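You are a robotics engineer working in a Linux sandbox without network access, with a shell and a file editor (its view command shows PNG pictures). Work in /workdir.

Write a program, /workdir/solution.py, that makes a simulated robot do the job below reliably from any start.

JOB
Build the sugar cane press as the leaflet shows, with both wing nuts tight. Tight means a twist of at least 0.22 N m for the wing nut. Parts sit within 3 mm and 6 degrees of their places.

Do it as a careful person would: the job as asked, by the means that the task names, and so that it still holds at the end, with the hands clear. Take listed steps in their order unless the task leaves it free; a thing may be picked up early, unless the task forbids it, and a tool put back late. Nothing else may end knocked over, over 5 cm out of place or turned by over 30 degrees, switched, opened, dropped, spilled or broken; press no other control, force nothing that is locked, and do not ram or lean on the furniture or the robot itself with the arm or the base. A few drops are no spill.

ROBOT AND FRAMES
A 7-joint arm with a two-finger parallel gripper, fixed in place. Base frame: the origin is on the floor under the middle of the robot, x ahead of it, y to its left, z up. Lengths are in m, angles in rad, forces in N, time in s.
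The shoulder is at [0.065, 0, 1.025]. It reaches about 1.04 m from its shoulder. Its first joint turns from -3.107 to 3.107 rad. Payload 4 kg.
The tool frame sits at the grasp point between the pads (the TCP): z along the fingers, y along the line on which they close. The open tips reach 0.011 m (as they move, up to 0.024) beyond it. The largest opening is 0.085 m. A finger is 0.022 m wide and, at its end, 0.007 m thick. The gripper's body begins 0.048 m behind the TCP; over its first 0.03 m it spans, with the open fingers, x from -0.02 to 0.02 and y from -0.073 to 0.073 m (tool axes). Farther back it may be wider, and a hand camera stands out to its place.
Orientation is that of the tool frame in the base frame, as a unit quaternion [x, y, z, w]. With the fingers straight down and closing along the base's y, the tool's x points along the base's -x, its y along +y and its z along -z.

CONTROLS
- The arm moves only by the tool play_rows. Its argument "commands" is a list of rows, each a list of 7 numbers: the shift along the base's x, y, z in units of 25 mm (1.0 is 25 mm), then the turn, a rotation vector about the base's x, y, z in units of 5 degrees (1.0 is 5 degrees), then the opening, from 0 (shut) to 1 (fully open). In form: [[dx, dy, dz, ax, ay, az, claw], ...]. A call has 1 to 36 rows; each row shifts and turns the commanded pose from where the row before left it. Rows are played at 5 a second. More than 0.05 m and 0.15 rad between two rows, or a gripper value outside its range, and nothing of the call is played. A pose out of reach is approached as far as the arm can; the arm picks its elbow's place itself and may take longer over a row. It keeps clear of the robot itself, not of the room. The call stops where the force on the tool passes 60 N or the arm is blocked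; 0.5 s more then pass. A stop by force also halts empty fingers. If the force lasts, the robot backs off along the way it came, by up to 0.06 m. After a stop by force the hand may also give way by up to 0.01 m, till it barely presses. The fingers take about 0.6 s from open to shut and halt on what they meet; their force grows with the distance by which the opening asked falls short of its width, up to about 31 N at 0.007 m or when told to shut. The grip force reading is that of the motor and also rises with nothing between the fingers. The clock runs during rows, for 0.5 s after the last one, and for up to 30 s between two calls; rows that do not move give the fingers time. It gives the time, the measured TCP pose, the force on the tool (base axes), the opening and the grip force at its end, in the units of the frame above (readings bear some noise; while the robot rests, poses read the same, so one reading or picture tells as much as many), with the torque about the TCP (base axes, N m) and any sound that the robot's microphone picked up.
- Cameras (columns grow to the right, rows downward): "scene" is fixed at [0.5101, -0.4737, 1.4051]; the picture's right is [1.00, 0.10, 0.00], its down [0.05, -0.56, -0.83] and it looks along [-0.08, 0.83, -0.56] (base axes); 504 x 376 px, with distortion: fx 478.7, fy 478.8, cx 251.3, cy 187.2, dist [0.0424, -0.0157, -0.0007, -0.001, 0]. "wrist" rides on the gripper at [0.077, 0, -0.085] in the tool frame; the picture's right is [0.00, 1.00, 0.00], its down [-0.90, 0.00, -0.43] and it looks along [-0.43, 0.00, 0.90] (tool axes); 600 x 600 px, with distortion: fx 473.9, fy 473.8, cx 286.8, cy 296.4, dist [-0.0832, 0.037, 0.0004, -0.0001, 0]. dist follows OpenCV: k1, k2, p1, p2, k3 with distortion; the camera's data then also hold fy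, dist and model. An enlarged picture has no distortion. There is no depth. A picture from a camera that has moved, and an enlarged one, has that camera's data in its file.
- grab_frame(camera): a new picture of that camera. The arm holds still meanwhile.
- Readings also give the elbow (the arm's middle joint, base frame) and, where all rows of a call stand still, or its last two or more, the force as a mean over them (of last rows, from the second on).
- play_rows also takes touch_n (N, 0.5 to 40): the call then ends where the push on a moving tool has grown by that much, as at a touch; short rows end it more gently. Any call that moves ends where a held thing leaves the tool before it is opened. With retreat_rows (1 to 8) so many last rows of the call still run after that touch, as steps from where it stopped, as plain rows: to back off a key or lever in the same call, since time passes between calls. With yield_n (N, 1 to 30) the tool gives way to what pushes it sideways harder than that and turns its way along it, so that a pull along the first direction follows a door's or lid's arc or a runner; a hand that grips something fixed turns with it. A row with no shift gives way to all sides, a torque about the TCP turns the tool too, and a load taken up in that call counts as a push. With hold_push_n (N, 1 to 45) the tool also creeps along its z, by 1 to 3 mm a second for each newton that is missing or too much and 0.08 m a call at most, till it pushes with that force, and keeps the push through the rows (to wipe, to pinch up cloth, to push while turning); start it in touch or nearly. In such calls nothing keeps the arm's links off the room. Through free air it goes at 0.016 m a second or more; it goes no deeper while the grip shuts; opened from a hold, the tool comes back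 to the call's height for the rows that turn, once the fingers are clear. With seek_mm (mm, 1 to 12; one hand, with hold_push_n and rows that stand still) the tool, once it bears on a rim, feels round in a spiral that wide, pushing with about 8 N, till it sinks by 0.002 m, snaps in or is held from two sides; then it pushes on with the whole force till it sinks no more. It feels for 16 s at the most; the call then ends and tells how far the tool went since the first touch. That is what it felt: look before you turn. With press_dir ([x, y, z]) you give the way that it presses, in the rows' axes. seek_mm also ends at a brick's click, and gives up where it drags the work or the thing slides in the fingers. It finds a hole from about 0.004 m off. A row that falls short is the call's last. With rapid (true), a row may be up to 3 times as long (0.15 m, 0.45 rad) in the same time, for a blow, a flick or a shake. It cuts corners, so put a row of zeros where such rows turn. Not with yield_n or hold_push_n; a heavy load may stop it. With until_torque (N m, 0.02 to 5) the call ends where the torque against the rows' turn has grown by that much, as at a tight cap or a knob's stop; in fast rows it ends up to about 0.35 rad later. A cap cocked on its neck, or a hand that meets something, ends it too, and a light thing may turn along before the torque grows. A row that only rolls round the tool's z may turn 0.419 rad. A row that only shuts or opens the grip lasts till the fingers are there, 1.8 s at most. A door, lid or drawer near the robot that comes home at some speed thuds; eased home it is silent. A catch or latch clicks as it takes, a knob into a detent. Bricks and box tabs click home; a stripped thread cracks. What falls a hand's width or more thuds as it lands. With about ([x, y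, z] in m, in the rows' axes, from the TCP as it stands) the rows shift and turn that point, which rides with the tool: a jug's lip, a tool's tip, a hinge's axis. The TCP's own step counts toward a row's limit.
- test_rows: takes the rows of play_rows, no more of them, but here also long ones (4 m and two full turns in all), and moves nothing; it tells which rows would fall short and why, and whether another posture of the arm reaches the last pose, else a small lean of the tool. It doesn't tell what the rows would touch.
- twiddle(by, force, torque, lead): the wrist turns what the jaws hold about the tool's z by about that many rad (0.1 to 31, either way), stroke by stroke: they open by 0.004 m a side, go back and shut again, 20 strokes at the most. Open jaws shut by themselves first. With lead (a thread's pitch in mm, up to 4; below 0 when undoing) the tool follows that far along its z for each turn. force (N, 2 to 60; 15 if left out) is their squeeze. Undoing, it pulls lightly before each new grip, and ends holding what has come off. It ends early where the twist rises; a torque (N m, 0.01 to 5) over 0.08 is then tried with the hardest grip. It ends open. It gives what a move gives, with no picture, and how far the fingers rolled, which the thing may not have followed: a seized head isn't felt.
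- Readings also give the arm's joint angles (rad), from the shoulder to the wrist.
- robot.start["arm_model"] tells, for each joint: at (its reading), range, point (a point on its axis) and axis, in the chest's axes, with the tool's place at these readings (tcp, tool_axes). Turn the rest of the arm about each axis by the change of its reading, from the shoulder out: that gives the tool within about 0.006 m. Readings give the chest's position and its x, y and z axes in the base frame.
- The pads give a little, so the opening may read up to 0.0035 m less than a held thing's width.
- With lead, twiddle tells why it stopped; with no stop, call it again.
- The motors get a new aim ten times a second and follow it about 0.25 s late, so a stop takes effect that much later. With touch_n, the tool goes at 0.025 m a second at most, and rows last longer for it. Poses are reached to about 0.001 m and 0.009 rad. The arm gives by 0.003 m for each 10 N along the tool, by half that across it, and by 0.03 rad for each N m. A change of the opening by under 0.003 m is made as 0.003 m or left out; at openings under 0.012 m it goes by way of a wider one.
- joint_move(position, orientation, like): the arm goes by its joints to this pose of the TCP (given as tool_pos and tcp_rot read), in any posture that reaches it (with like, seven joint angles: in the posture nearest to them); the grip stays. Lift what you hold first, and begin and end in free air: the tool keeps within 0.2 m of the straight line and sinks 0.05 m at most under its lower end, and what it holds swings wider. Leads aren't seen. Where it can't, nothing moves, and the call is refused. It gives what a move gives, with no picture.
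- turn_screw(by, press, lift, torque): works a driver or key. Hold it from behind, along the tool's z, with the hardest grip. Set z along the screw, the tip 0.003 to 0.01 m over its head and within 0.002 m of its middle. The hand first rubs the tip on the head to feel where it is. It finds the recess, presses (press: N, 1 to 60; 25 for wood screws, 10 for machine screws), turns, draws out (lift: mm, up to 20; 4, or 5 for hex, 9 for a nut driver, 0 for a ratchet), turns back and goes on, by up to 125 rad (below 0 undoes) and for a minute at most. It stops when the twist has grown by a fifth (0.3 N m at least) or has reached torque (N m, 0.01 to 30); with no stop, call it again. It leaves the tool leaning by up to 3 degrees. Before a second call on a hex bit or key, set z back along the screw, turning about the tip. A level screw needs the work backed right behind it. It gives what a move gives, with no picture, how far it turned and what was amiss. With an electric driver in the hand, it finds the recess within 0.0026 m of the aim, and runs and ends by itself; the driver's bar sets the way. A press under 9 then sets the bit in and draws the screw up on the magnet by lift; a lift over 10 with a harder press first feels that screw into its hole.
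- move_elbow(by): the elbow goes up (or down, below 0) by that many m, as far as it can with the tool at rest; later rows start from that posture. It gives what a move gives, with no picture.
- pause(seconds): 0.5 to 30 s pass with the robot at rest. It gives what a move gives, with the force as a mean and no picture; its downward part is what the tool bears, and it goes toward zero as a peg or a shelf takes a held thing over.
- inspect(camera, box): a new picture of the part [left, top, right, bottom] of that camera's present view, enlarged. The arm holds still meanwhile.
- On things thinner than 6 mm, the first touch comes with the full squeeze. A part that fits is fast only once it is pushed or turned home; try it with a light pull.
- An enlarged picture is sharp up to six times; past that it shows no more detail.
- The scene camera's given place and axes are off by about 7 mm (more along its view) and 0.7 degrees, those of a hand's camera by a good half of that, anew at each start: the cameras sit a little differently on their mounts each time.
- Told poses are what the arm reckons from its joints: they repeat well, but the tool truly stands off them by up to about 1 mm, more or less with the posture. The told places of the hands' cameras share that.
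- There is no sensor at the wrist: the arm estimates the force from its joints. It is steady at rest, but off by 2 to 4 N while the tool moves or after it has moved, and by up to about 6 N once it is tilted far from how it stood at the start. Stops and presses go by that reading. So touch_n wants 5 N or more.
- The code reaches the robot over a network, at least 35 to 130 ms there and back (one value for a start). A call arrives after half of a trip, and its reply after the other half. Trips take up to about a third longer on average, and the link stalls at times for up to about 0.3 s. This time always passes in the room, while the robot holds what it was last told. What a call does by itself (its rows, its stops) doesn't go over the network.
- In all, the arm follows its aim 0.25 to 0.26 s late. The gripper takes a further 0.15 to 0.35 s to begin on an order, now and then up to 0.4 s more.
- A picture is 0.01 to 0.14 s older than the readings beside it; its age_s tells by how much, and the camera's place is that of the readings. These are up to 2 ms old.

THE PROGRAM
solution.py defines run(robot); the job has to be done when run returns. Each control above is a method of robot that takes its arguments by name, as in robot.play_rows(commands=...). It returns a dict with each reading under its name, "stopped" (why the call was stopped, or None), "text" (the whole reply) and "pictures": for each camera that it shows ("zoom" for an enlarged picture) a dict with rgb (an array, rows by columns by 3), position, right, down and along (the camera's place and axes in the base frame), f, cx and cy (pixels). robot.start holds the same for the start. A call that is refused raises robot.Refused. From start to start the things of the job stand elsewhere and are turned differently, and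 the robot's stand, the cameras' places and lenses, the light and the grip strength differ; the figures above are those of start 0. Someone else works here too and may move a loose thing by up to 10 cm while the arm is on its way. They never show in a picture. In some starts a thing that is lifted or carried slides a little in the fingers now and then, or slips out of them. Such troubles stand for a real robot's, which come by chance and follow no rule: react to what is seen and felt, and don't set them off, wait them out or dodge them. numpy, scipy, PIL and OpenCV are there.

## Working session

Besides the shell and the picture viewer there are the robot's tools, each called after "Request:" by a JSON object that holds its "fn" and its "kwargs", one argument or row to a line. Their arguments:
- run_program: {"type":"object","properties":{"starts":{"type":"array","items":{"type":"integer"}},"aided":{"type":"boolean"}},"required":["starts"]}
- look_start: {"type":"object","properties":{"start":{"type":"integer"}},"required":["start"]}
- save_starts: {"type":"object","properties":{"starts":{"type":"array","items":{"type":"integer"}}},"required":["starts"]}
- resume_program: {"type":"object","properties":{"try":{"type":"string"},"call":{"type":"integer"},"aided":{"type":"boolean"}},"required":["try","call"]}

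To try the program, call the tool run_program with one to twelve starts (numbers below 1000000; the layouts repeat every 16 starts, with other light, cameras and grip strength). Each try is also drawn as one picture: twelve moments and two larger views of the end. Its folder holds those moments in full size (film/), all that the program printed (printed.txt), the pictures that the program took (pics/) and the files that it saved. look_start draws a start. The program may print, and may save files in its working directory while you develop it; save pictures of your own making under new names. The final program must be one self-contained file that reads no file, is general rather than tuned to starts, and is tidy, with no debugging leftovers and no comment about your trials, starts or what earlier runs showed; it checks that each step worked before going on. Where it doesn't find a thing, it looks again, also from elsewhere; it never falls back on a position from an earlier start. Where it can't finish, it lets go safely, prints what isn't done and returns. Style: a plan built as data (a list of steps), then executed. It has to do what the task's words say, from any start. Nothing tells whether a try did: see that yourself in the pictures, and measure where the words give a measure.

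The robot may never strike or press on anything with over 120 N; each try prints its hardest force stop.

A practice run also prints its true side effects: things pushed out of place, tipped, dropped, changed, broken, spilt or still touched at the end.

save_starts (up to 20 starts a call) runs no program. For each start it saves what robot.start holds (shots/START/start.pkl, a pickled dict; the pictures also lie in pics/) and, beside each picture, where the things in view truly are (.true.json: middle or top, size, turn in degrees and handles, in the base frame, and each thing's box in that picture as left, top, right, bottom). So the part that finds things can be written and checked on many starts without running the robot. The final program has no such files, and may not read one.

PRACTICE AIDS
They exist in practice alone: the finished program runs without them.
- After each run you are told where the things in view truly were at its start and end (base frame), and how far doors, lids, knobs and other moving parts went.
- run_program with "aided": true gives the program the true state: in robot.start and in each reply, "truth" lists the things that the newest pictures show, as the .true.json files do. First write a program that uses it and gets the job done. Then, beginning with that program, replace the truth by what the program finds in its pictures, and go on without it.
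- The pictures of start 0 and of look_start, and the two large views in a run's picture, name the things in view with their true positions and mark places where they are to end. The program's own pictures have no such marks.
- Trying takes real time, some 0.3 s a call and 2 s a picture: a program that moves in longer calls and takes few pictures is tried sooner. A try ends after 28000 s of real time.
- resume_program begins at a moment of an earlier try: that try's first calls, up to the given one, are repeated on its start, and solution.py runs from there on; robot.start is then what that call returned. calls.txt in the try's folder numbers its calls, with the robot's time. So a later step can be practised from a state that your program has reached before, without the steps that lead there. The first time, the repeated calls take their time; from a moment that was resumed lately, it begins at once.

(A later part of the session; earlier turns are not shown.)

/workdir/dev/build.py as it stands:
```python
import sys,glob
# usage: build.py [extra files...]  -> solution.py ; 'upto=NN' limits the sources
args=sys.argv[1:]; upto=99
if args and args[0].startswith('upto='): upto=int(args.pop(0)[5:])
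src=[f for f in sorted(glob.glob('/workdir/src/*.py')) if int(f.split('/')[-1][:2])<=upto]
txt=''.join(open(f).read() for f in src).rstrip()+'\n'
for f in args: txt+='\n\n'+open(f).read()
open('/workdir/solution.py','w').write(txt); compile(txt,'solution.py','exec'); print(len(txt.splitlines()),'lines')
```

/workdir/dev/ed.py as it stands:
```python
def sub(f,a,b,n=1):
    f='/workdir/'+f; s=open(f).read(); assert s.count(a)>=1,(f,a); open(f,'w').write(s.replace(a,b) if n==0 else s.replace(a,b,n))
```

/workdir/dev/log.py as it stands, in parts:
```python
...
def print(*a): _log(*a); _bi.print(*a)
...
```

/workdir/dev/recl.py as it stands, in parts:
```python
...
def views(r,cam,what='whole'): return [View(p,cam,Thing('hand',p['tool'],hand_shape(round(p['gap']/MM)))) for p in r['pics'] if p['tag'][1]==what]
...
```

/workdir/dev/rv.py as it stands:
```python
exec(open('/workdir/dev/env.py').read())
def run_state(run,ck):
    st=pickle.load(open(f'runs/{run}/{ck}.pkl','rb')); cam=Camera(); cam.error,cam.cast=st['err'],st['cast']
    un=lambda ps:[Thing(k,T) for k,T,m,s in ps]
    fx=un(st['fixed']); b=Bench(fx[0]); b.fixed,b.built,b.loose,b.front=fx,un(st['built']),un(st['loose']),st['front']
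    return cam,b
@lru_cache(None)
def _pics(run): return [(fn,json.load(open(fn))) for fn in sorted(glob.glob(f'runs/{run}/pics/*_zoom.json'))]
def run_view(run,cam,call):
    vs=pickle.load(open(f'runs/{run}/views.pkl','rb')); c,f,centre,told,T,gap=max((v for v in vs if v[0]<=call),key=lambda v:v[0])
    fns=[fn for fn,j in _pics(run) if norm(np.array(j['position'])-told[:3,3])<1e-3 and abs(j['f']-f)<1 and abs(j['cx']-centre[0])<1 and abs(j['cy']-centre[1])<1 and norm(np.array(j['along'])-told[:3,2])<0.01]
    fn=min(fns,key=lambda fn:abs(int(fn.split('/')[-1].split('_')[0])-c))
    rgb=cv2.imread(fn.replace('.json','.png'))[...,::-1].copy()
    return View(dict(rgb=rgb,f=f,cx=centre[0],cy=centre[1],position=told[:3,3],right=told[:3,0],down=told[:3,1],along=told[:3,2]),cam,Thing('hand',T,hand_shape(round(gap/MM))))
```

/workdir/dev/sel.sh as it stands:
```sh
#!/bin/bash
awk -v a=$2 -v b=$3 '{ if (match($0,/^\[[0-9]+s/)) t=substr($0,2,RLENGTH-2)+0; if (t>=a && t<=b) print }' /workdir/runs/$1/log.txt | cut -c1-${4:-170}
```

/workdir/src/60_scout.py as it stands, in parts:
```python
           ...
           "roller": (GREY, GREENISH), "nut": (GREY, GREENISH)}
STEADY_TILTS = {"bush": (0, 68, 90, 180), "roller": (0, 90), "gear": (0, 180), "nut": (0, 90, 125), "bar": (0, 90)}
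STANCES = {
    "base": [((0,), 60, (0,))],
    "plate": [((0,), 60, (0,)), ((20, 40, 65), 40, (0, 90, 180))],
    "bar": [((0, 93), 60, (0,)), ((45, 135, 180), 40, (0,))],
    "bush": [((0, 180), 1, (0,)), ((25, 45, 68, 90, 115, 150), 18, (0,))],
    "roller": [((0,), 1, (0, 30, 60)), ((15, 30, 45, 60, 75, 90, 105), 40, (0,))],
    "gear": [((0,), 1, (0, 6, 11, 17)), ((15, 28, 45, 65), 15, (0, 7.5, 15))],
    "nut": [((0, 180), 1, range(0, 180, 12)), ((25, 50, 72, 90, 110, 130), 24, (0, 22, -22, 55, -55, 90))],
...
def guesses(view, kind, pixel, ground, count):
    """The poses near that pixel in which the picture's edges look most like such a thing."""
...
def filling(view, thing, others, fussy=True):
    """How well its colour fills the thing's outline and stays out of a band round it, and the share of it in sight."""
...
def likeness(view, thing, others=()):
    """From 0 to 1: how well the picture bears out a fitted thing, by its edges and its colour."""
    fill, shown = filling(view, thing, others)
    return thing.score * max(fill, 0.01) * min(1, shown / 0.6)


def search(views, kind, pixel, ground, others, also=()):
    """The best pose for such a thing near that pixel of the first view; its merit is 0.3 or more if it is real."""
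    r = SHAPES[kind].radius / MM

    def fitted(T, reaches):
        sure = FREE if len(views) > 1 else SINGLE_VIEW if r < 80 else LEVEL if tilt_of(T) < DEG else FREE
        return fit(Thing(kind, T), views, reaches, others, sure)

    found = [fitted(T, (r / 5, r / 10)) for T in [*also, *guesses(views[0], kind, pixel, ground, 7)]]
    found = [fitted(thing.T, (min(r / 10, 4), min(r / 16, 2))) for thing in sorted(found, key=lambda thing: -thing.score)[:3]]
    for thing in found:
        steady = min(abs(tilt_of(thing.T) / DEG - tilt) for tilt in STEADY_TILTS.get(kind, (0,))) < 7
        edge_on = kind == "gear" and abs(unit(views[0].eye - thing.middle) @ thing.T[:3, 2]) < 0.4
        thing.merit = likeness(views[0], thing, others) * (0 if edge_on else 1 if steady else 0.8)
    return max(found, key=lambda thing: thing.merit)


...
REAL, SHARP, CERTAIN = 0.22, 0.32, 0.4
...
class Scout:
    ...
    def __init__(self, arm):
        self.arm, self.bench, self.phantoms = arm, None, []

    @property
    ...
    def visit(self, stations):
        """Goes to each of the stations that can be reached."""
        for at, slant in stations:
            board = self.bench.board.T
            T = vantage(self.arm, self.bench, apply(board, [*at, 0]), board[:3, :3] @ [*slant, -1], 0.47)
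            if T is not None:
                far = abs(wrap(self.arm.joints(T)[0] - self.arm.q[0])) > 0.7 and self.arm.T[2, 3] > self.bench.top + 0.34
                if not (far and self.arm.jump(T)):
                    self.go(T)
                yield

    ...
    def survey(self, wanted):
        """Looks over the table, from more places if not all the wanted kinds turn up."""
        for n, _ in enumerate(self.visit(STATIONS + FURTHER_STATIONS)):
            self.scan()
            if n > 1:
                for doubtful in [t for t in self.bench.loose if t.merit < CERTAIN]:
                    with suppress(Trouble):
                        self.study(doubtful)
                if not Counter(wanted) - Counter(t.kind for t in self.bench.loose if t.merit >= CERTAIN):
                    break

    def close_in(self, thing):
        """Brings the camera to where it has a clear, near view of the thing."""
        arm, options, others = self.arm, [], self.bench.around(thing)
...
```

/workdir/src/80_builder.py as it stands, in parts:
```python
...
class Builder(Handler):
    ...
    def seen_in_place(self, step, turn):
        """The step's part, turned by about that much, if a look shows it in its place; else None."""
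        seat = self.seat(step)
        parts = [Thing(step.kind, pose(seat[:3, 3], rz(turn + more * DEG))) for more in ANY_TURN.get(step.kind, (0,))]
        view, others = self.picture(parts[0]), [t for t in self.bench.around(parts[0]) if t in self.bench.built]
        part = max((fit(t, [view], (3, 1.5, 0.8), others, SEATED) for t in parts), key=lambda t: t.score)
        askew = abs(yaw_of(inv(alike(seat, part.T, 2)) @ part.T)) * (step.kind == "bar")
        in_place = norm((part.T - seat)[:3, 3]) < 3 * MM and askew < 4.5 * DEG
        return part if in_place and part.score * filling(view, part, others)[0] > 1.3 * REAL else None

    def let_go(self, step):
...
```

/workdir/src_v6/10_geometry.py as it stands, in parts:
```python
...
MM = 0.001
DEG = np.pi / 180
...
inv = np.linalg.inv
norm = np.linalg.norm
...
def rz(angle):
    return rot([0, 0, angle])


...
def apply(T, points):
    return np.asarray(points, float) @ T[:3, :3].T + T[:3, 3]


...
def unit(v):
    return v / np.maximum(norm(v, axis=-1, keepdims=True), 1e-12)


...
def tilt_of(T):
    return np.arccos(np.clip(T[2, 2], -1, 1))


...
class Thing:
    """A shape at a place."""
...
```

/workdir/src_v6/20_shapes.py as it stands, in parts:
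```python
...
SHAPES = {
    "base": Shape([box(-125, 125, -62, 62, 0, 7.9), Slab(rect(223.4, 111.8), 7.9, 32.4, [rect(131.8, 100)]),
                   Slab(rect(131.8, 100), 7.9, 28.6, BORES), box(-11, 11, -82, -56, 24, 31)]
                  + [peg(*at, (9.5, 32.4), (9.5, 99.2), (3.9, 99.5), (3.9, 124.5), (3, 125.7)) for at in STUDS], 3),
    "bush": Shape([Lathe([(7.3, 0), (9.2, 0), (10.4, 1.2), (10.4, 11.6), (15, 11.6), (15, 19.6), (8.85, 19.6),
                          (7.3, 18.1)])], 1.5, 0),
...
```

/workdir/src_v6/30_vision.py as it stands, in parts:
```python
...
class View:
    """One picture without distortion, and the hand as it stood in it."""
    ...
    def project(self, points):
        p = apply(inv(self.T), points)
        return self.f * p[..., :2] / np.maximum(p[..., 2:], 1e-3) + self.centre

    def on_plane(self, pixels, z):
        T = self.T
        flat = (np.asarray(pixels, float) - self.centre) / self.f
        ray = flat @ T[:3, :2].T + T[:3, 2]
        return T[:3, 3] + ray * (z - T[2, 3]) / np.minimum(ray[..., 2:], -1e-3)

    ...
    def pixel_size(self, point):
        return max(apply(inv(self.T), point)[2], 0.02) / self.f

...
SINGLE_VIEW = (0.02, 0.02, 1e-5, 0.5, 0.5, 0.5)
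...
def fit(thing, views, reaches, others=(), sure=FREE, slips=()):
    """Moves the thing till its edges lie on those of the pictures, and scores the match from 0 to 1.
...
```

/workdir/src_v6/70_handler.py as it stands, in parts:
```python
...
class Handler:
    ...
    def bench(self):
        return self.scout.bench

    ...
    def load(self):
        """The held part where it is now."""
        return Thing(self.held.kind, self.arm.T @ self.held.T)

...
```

View /tmp/m1.png

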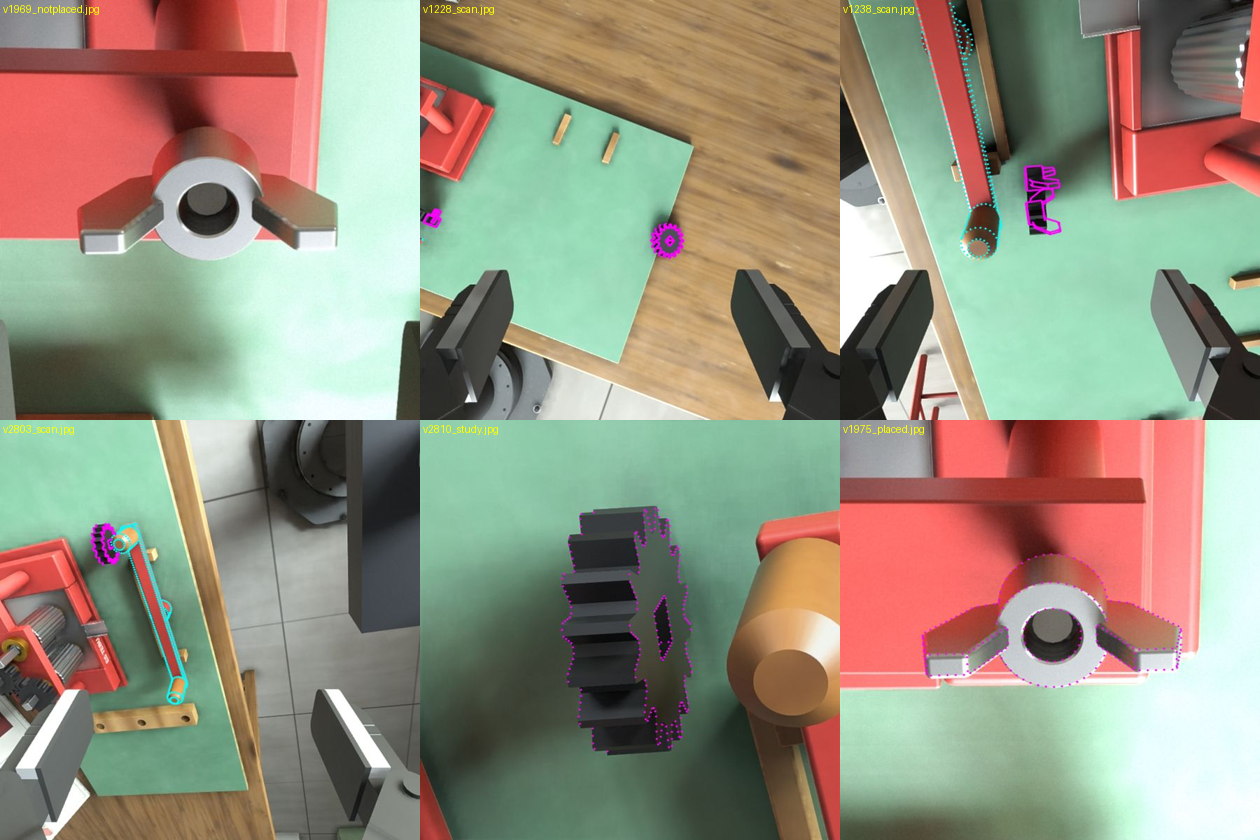

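```bash
cd /workdir && python3 - <<'E'
exec(open('/workdir/dev/ed.py').read())
sub('src/80_builder.py','''        return part if in_place and part.score * filling(view, part, others)[0] > 1.3 * REAL else None
''','''        return part if in_place and part.score > 0.37 and filling(view, part, others)[0] > 0.25 else None
''')
E
cat > /tmp/e2.py <<'E'
exec(open('/workdir/dev/rv.py').read())
import sys
run=sys.argv[1]; ck=sys.argv[2]; lo,hi,step=map(int,sys.argv[3:6])
cam,b=run_state(run,ck)
STANCES['gear']=[((0,), 1, (0, 6, 11, 17)), ((15, 28, 45, 65, 90), 15, (0, 7.5, 15))]
gear=apply(b.board.T,[0.108,-0.0787,0.024])
vs=pickle.load(open(f'runs/{run}/views.pkl','rb'))
n=0
for c,f,centre,told,T,gap in vs:
    if lo<c<hi and f>600:
        v=View(dict(rgb=np.zeros((600,600,3),np.uint8),f=f,cx=centre[0],cy=centre[1],position=told[:3,3],right=told[:3,0],down=told[:3,1],along=told[:3,2]),cam)
        at=v.on_plane([300,300],b.top+0.013); r=v.pixel_size(at)*300
        near=norm(v.project(gear)-300)*v.pixel_size(gear)<0.03
        if not 0.035<r<0.05: continue
        n+=1
        if not near and n%step: continue
        try: v=run_view(run,cam,c)
        except ValueError: continue
        px=np.array(v.rgb.shape[1::-1])/2; at=v.on_plane(px,b.top+0.013)
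        others=[t for t in b.things if t is not b.board and t.kind!='nut' and norm(t.middle-at)<t.shape.radius+0.1]
        r_=SHAPES['gear'].radius/MM
        found=[fit(Thing('gear',T),[v],(r_/5,r_/10),others,SINGLE_VIEW) for T in guesses(v,'gear',px,b.top,7)]
        found=[fit(Thing('gear',t.T),[v],(min(r_/10,4),min(r_/16,2)),others,SINGLE_VIEW) for t in sorted(found,key=lambda t:-t.score)[:3]]
        t=max(found,key=lambda t:likeness(v,t,others))
        if near or likeness(v,t,others)>0.15: print(c,'GEAR' if near else 'none',f'lk {likeness(v,t,others):.2f} sc {t.score:.2f} tilt {tilt_of(t.T)/DEG:.0f} edge {abs(unit(v.eye-t.middle)@t.T[:3,2]):.2f}',np.round(apply(inv(b.board.T),t.middle)*1000))
print(n)
E
export OMP_NUM_THREADS=1 OPENBLAS_NUM_THREADS=1; ls runs/070_start58/ck1[4-9]*; time python3 /tmp/e2.py 070_start58 ck1454 1205 2110 1 2>&1 | tail -60
```

```text
runs/070_start58/ck1454.pkl
runs/070_start58/ck152.pkl
1654 GEAR lk 0.18 sc 0.27 tilt 91 edge 0.26 [112. -78.  24.]
1685 GEAR lk 0.83 sc 0.86 tilt 90 edge 0.01 [109. -78.  24.]
1688 none lk 0.23 sc 0.33 tilt 94 edge 0.01 [122. -81.  24.]
1699 GEAR lk 0.47 sc 0.61 tilt 90 edge 0.15 [107. -78.  24.]
1700 GEAR lk 0.48 sc 0.62 tilt 90 edge 0.15 [108. -78.  24.]
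1742 GEAR lk 0.61 sc 0.75 tilt 90 edge 0.44 [107. -78.  24.]
1743 GEAR lk 0.60 sc 0.74 tilt 90 edge 0.44 [107. -78.  24.]
1759 none lk 0.39 sc 0.54 tilt 85 edge 0.02 [ 742. -186.   24.]
1774 GEAR lk 0.63 sc 0.71 tilt 90 edge 0.41 [108. -78.  24.]
1799 none lk 0.42 sc 0.65 tilt 94 edge 0.01 [-451.  289.   24.]
1800 none lk 0.41 sc 0.64 tilt 94 edge 0.01 [-451.  289.   24.]
1802 none lk 0.40 sc 0.63 tilt 94 edge 0.01 [-450.  284.   24.]
1803 none lk 0.27 sc 0.53 tilt 87 edge 0.01 [-443.  255.   24.]
1805 none lk 0.45 sc 0.68 tilt 94 edge 0.01 [-444.  263.   24.]
1813 none lk 0.30 sc 0.76 tilt 94 edge 0.03 [-434.  289.   24.]
1815 none lk 0.27 sc 0.68 tilt 86 edge 0.03 [-417.  400.   24.]
1818 none lk 0.47 sc 0.71 tilt 94 edge 0.03 [-437.  242.   24.]
1823 none lk 0.48 sc 0.76 tilt 90 edge 0.03 [-440.  280.   24.]
1825 none lk 0.22 sc 0.54 tilt 89 edge 0.05 [-436.  405.   24.]
1828 none lk 0.50 sc 0.75 tilt 90 edge 0.03 [-435.  242.   24.]
1835 GEAR lk 0.50 sc 0.72 tilt 90 edge 0.19 [109. -78.  24.]
1836 GEAR lk 0.51 sc 0.74 tilt 90 edge 0.19 [109. -78.  24.]
1860 GEAR lk 0.58 sc 0.72 tilt 90 edge 0.27 [108. -78.  24.]
1861 GEAR lk 0.58 sc 0.72 tilt 90 edge 0.27 [108. -78.  24.]
1882 none lk 0.43 sc 0.68 tilt 55 edge 0.01 [-383.  189.   25.]
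1892 GEAR lk 0.79 sc 0.85 tilt 90 edge 0.01 [108. -78.  24.]
1895 none lk 0.23 sc 0.32 tilt 94 edge 0.01 [120. -81.  24.]
1907 GEAR lk 0.48 sc 0.63 tilt 90 edge 0.15 [107. -78.  24.]
1908 GEAR lk 0.48 sc 0.62 tilt 90 edge 0.15 [107. -78.  24.]
1951 GEAR lk 0.61 sc 0.75 tilt 90 edge 0.44 [108. -78.  24.]
1952 GEAR lk 0.61 sc 0.75 tilt 90 edge 0.44 [108. -78.  24.]
1966 none lk 0.43 sc 0.60 tilt 95 edge 0.02 [ 742. -188.   24.]
1981 GEAR lk 0.62 sc 0.71 tilt 90 edge 0.41 [108. -78.  24.]
2009 none lk 0.32 sc 0.62 tilt 87 edge 0.01 [-443.  251.   24.]
2010 none lk 0.39 sc 0.62 tilt 94 edge 0.01 [-453.  294.   24.]
2012 none lk 0.28 sc 0.54 tilt 87 edge 0.01 [-444.  255.   24.]
2013 none lk 0.28 sc 0.54 tilt 87 edge 0.01 [-444.  255.   24.]
2015 none lk 0.42 sc 0.64 tilt 86 edge 0.01 [-449.  280.   24.]
2023 none lk 0.47 sc 0.72 tilt 94 edge 0.03 [-447.  307.   24.]
2025 none lk 0.26 sc 0.66 tilt 95 edge 0.05 [-416.  395.   24.]
2028 none lk 0.46 sc 0.69 tilt 94 edge 0.03 [-436.  238.   24.]
2033 none lk 0.46 sc 0.74 tilt 90 edge 0.03 [-440.  282.   24.]
2035 none lk 0.22 sc 0.55 tilt 91 edge 0.04 [-436.  410.   25.]
2038 none lk 0.49 sc 0.72 tilt 90 edge 0.03 [-434.  242.   24.]
2041 none lk 0.53 sc 0.74 tilt 90 edge 0.03 [-437.  259.   24.]
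2049 GEAR lk 0.50 sc 0.73 tilt 90 edge 0.19 [110. -78.  24.]
2050 GEAR lk 0.51 sc 0.73 tilt 90 edge 0.19 [109. -78.  24.]
2059 none lk 0.43 sc 0.67 tilt 73 edge 0.02 [-452.  291.   24.]
2061 none lk 0.39 sc 0.70 tilt 102 edge 0.02 [-385.  421.   24.]
2064 none lk 0.24 sc 0.60 tilt 98 edge 0.02 [-246.  173.   24.]
2065 none lk 0.47 sc 0.70 tilt 44 edge 0.02 [-439.  351.   21.]
2079 GEAR lk 0.57 sc 0.70 tilt 90 edge 0.27 [108. -78.  24.]
2080 GEAR lk 0.57 sc 0.71 tilt 90 edge 0.27 [108. -78.  24.]
2100 none lk 0.44 sc 0.67 tilt 83 edge 0.05 [-469.  298.   24.]
2102 none lk 0.30 sc 0.68 tilt 82 edge 0.02 [-450.  252.   25.]
2103 none lk 0.46 sc 0.71 tilt 81 edge 0.02 [-513.  385.   24.]
2105 none lk 0.32 sc 0.67 tilt 31 edge 0.01 [-732.  360.   17.]
2108 none lk 0.28 sc 0.51 tilt 30 edge 0.03 [-709.  424.   17.]
2109 none lk 0.28 sc 0.51 tilt 30 edge 0.03 [-709.  424.   17.]
144
real	0m39.523s
user	0m37.343s
sys	0m0.806s
```

```bash
cd /workdir && dev/sel.sh 070_start54 2500 2600 170; grep -h -A1 "placed gear 0.[6-9]" runs/070_start*/log.txt runs/067_start*/printed.txt | grep -o "yaw [-0-9.]*" | awk '{y=$2; while(y>45)y-=90; while(y<-45)y+=90; printf "%.1f ", y}'; echo;  grep -h -A1 "placed bar 0.[4-9]" runs/070_start*/log.txt runs/067_start*/printed.txt | grep "in place" | cut -d: -f2
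```

```text
[2504s c3047]    guarded9 free left [-0.2  0.2  2.7] F [ 1.3 -2.5 -3. ]
[2507s c3051]    placed gear 0.75 fill 0.72 shown 0.89
[2507s c3051]    in place: [-0.  -1.7  0. ] yaw -90.1 lean [-0.4 -0.1]
[2507s c3051] == fit the turning bar
[2516s c3065]   study bar score 0.59 moved 1.7 tilt 1 [   0.2 -116.9    1.6] yaw 180.0 lean [-0.7  0.1]
[2516s c3065]   plan w18.0 play 6.0 lean 1 up None 0.1s
[2521s c3067]    reach_round bar 0.61 shift [0.2 0.7 0. ] turn [-0.5 -1.4  0. ]
[2524s c3069]    guarded8 free left [-0.4 -0.1  0.3] F [-1.3  1.5 -2.6]
[2527s c3073]    load 0.23/0.36 gap 18.1 shift [ 0.9 -0.4  0.1] turn [-3.3 -7.5  0.1]
[2530s c3075]    load 0.27/0.25 gap 18.1 shift [-0.  -0.2  0. ] turn [-0.2 -0.4  0.3]
[2530s c3076]    track_base base 0.65 shift [ 0.1  0.9 -0. ] turn [ 0.  -0.  -0.1]
[2530s c3077]    sight_built gear 0.74 shift [-0.2 -0.4  0. ] turn [-0.   0.  -0.1]
[2535s c3079]    guarded9 free left [ 0.5 -2.7  5.4] F [-2.1 -4.  -4.8]
[2552s c3080]    SEEK [ 0.   4.9 -2.8]
[2553s c3081]    SHORT [0.5 0.3 2.5] [-0.2  0.5 -0.   1.6 -0.1  1.1  1.8]
[2554s c3082]    SHORT [1.  0.4 2.6] [-0.2  0.5 -0.   1.6 -0.1  1.2  1.8]
[2555s c3083]    guarded9 free left [1.  1.1 6.9] F [-2.7 -3.4 -6.4]
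[2558s c3087]    placed bar 0.73 fill 0.80 shown 0.62
[2558s c3087]    in place: [-0.7 -0.1  0. ] yaw -179.2 lean [-0.7 -0.4]
The press is built.
[2560s c3088] END pics 2184 real 3854s
-0.1 0.3 -0.1 -0.2 -0.1 0.3 0.0 0.1 -0.1 -0.2 -0.2 0.2 0.1 0.1 0.1 0.2 -0.2 0.5 0.1 -0.4 0.1 0.0 -0.2 0.0 0.3 -0.3 0.3 -0.1 -0.1 0.2 0.0 0.4 0.1 0.7 -0.4 0.8 0.0 0.6 2.1 -0.2 0.2 -0.2 0.5 0.3 -0.1 -0.4 0.3 0.3 0.4 0.1 0.4 0.3 -0.2 0.0 -0.2 0.3 0.0 
 [-0.7 -0.1  0. ] yaw -179.2 lean [-0.7 -0.4]
 [ 0.7 -0.5  0. ] yaw 179.9 lean [-0.7 -0.4]
 [-0.3  1.3  0. ] yaw 180.0 lean [ 0.3 -0.8]
 [ 1.  -1.1  0. ] yaw 180.0 lean [-0.3  0.1]
 [-0.6 -0.3  0. ] yaw 179.9 lean [ 0.3 -0.3]
 [0.4 0.5 0. ] yaw -0.2 lean [ 0.8 -0.2]
 [-0.5 -1.   0. ] yaw -0.1 lean [ 0.7 -0.5]
 [-1.7  0.2  0. ] yaw 179.4 lean [ 0.2 -0.2]
 [ 0.  -1.6  0. ] yaw -0.2 lean [ 0.5 -0.4]
 [-0.9  0.   0. ] yaw -180.0 lean [ 0.9 -0.5]
 [-0.5 -0.2  0. ] yaw -180.0 lean [-0.2  0. ]
 [-0.6 -0.2  0. ] yaw 0.1 lean [ 0.3 -0.7]
 [-2.5  0.6  0. ] yaw 0.1 lean [0.4 0.2]
 [ 0.3 -0.6  0. ] yaw 179.8 lean [ 0.4 -0.2]
 [2.2 0.4 0. ] yaw 0.3 lean [-0.1  1.1]
 [-1.2  0.1  0. ] yaw -0.5 lean [ 0.5 -0.4]
 [ 2.5 -0.6  0. ] yaw 179.9 lean [-0.2 -0.1]
 [ 0.3 -1.3  0. ] yaw 179.7 lean [-0.2  0.9]
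 [-1.1  0.3  0. ] yaw -179.7 lean [-0. -0.]
```

```bash
cd /workdir && python3 - <<'E'
exec(open('/workdir/dev/ed.py').read())
sub('src/60_scout.py','"gear": (0, 180), "nut"','"gear": (0, 90, 180), "nut"')
sub('src/60_scout.py','((15, 28, 45, 65), 15, (0, 7.5, 15))','((15, 28, 45, 65, 90), 15, (0, 7.5, 15))')
sub('src/60_scout.py','@ thing.T[:3, 2]) < 0.4','@ thing.T[:3, 2]) < 0.12')
sub('src/60_scout.py','''        self.arm, self.bench, self.phantoms = arm, None, []
''','''        self.arm, self.bench, self.phantoms, self.twist = arm, None, [], 0.0
''')
sub('src/60_scout.py','''board[:3, :3] @ [*slant, -1], 0.47)''','''board[:3, :3] @ rz(self.twist) @ [*slant, -1], 0.47)''')
sub('src/60_scout.py','''        """Looks over the table, from more places if not all the wanted kinds turn up."""
''','''        """Looks over the table, from more places if not all the wanted kinds turn up, and next time from other sides."""
''')
sub('src/60_scout.py','''                if not Counter(wanted) - Counter(t.kind for t in self.bench.loose if t.merit >= CERTAIN):
                    break
''','''                if not Counter(wanted) - Counter(t.kind for t in self.bench.loose if t.merit >= CERTAIN):
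                    self.twist = 0.0
                    return
        self.twist += 100 * DEG
''')
sub('src/80_builder.py','''in_place = norm((part.T - seat)[:3, 3]) < 3 * MM and''','''in_place = norm((part.T - seat)[:3, 3]) < 4 * MM and''')
E
cat dev/drop.py | head -60; ls runs/047_start49/ck*
```

```text
def _drop(b,step,rng,lo=0.25):
    arm=b.arm; S=seating(arm,b.bench,step.kind,shifted(b.seat(step),UP*1.5*MM),b.grip); T=shifted(S@b.grip.T,UP*(step.entry*MM+0.055))
    rows=arm.rows(route(arm,b.bench,arm.within_reach(T),b.held.points[::3]),0.04,0.14); k=int(rng.uniform(lo,1)*len(rows))
    rows=rows[:k+2]; rows=[r[:6]+[min(1,(b.width+0.01)/OPEN) if i>=k-2 else r[6]] for i,r in enumerate(rows)]
    if len(rows)>36: arm.call('play_rows',commands=rows[:-20]); rows=rows[-20:]
    arm.asked_gap=rows[-1][6]*OPEN; arm.call('play_rows',commands=rows); arm.call('pause',seconds=1.5); _say('DROPPED at',k,_rel(b,b.load.T)); b.held=None
    cv2.imwrite(f"v{_S['calls']:04d}_dropped.jpg",arm.look().rgb[...,::-1])
def _drops(path,step,seed,n):
  def run(robot):
    try:
        b=_load(robot,path); rng=np.random.default_rng(seed); b.todo=[step]; step_=step
        for i in range(n+1):
            for attempt in range(6):
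                try:
                    if (attempt or i or "rc" in path) and b.recover(step): _say('IN PLACE BY LUCK'); return
                    b.fetch(step.kind,b.seat(step)); break
                except Trouble as e: pass
            else: _say('GAVE UP'); return
            _say('HELD UPRIGHT',i,'attempt',attempt)
            if i<n: _drop(b,step,rng)
    except Exception: print(_tb.format_exc()[-1500:])
  return run
runs/047_start49/ck111.pkl
runs/047_start49/ck144.pkl
runs/047_start49/ck180.pkl
runs/047_start49/ck207.pkl
runs/047_start49/ck24.pkl
runs/047_start49/ck266.pkl
runs/047_start49/ck333.pkl
runs/047_start49/ck381.pkl
runs/047_start49/ck434.pkl
runs/047_start49/ck465.pkl
runs/047_start49/ck519.pkl
runs/047_start49/ck548.pkl
runs/047_start49/ck665.pkl
runs/047_start49/ck744.pkl
runs/047_start49/ck82.pkl
runs/047_start49/ck823.pkl
runs/047_start49/ck857.pkl
runs/047_start49/ck894.pkl
runs/047_start49/ck928.pkl
```

```bash
cd /workdir && python3 dev/build.py dev/log.py && cp -r src src_v7
```

```text
2291 lines
```

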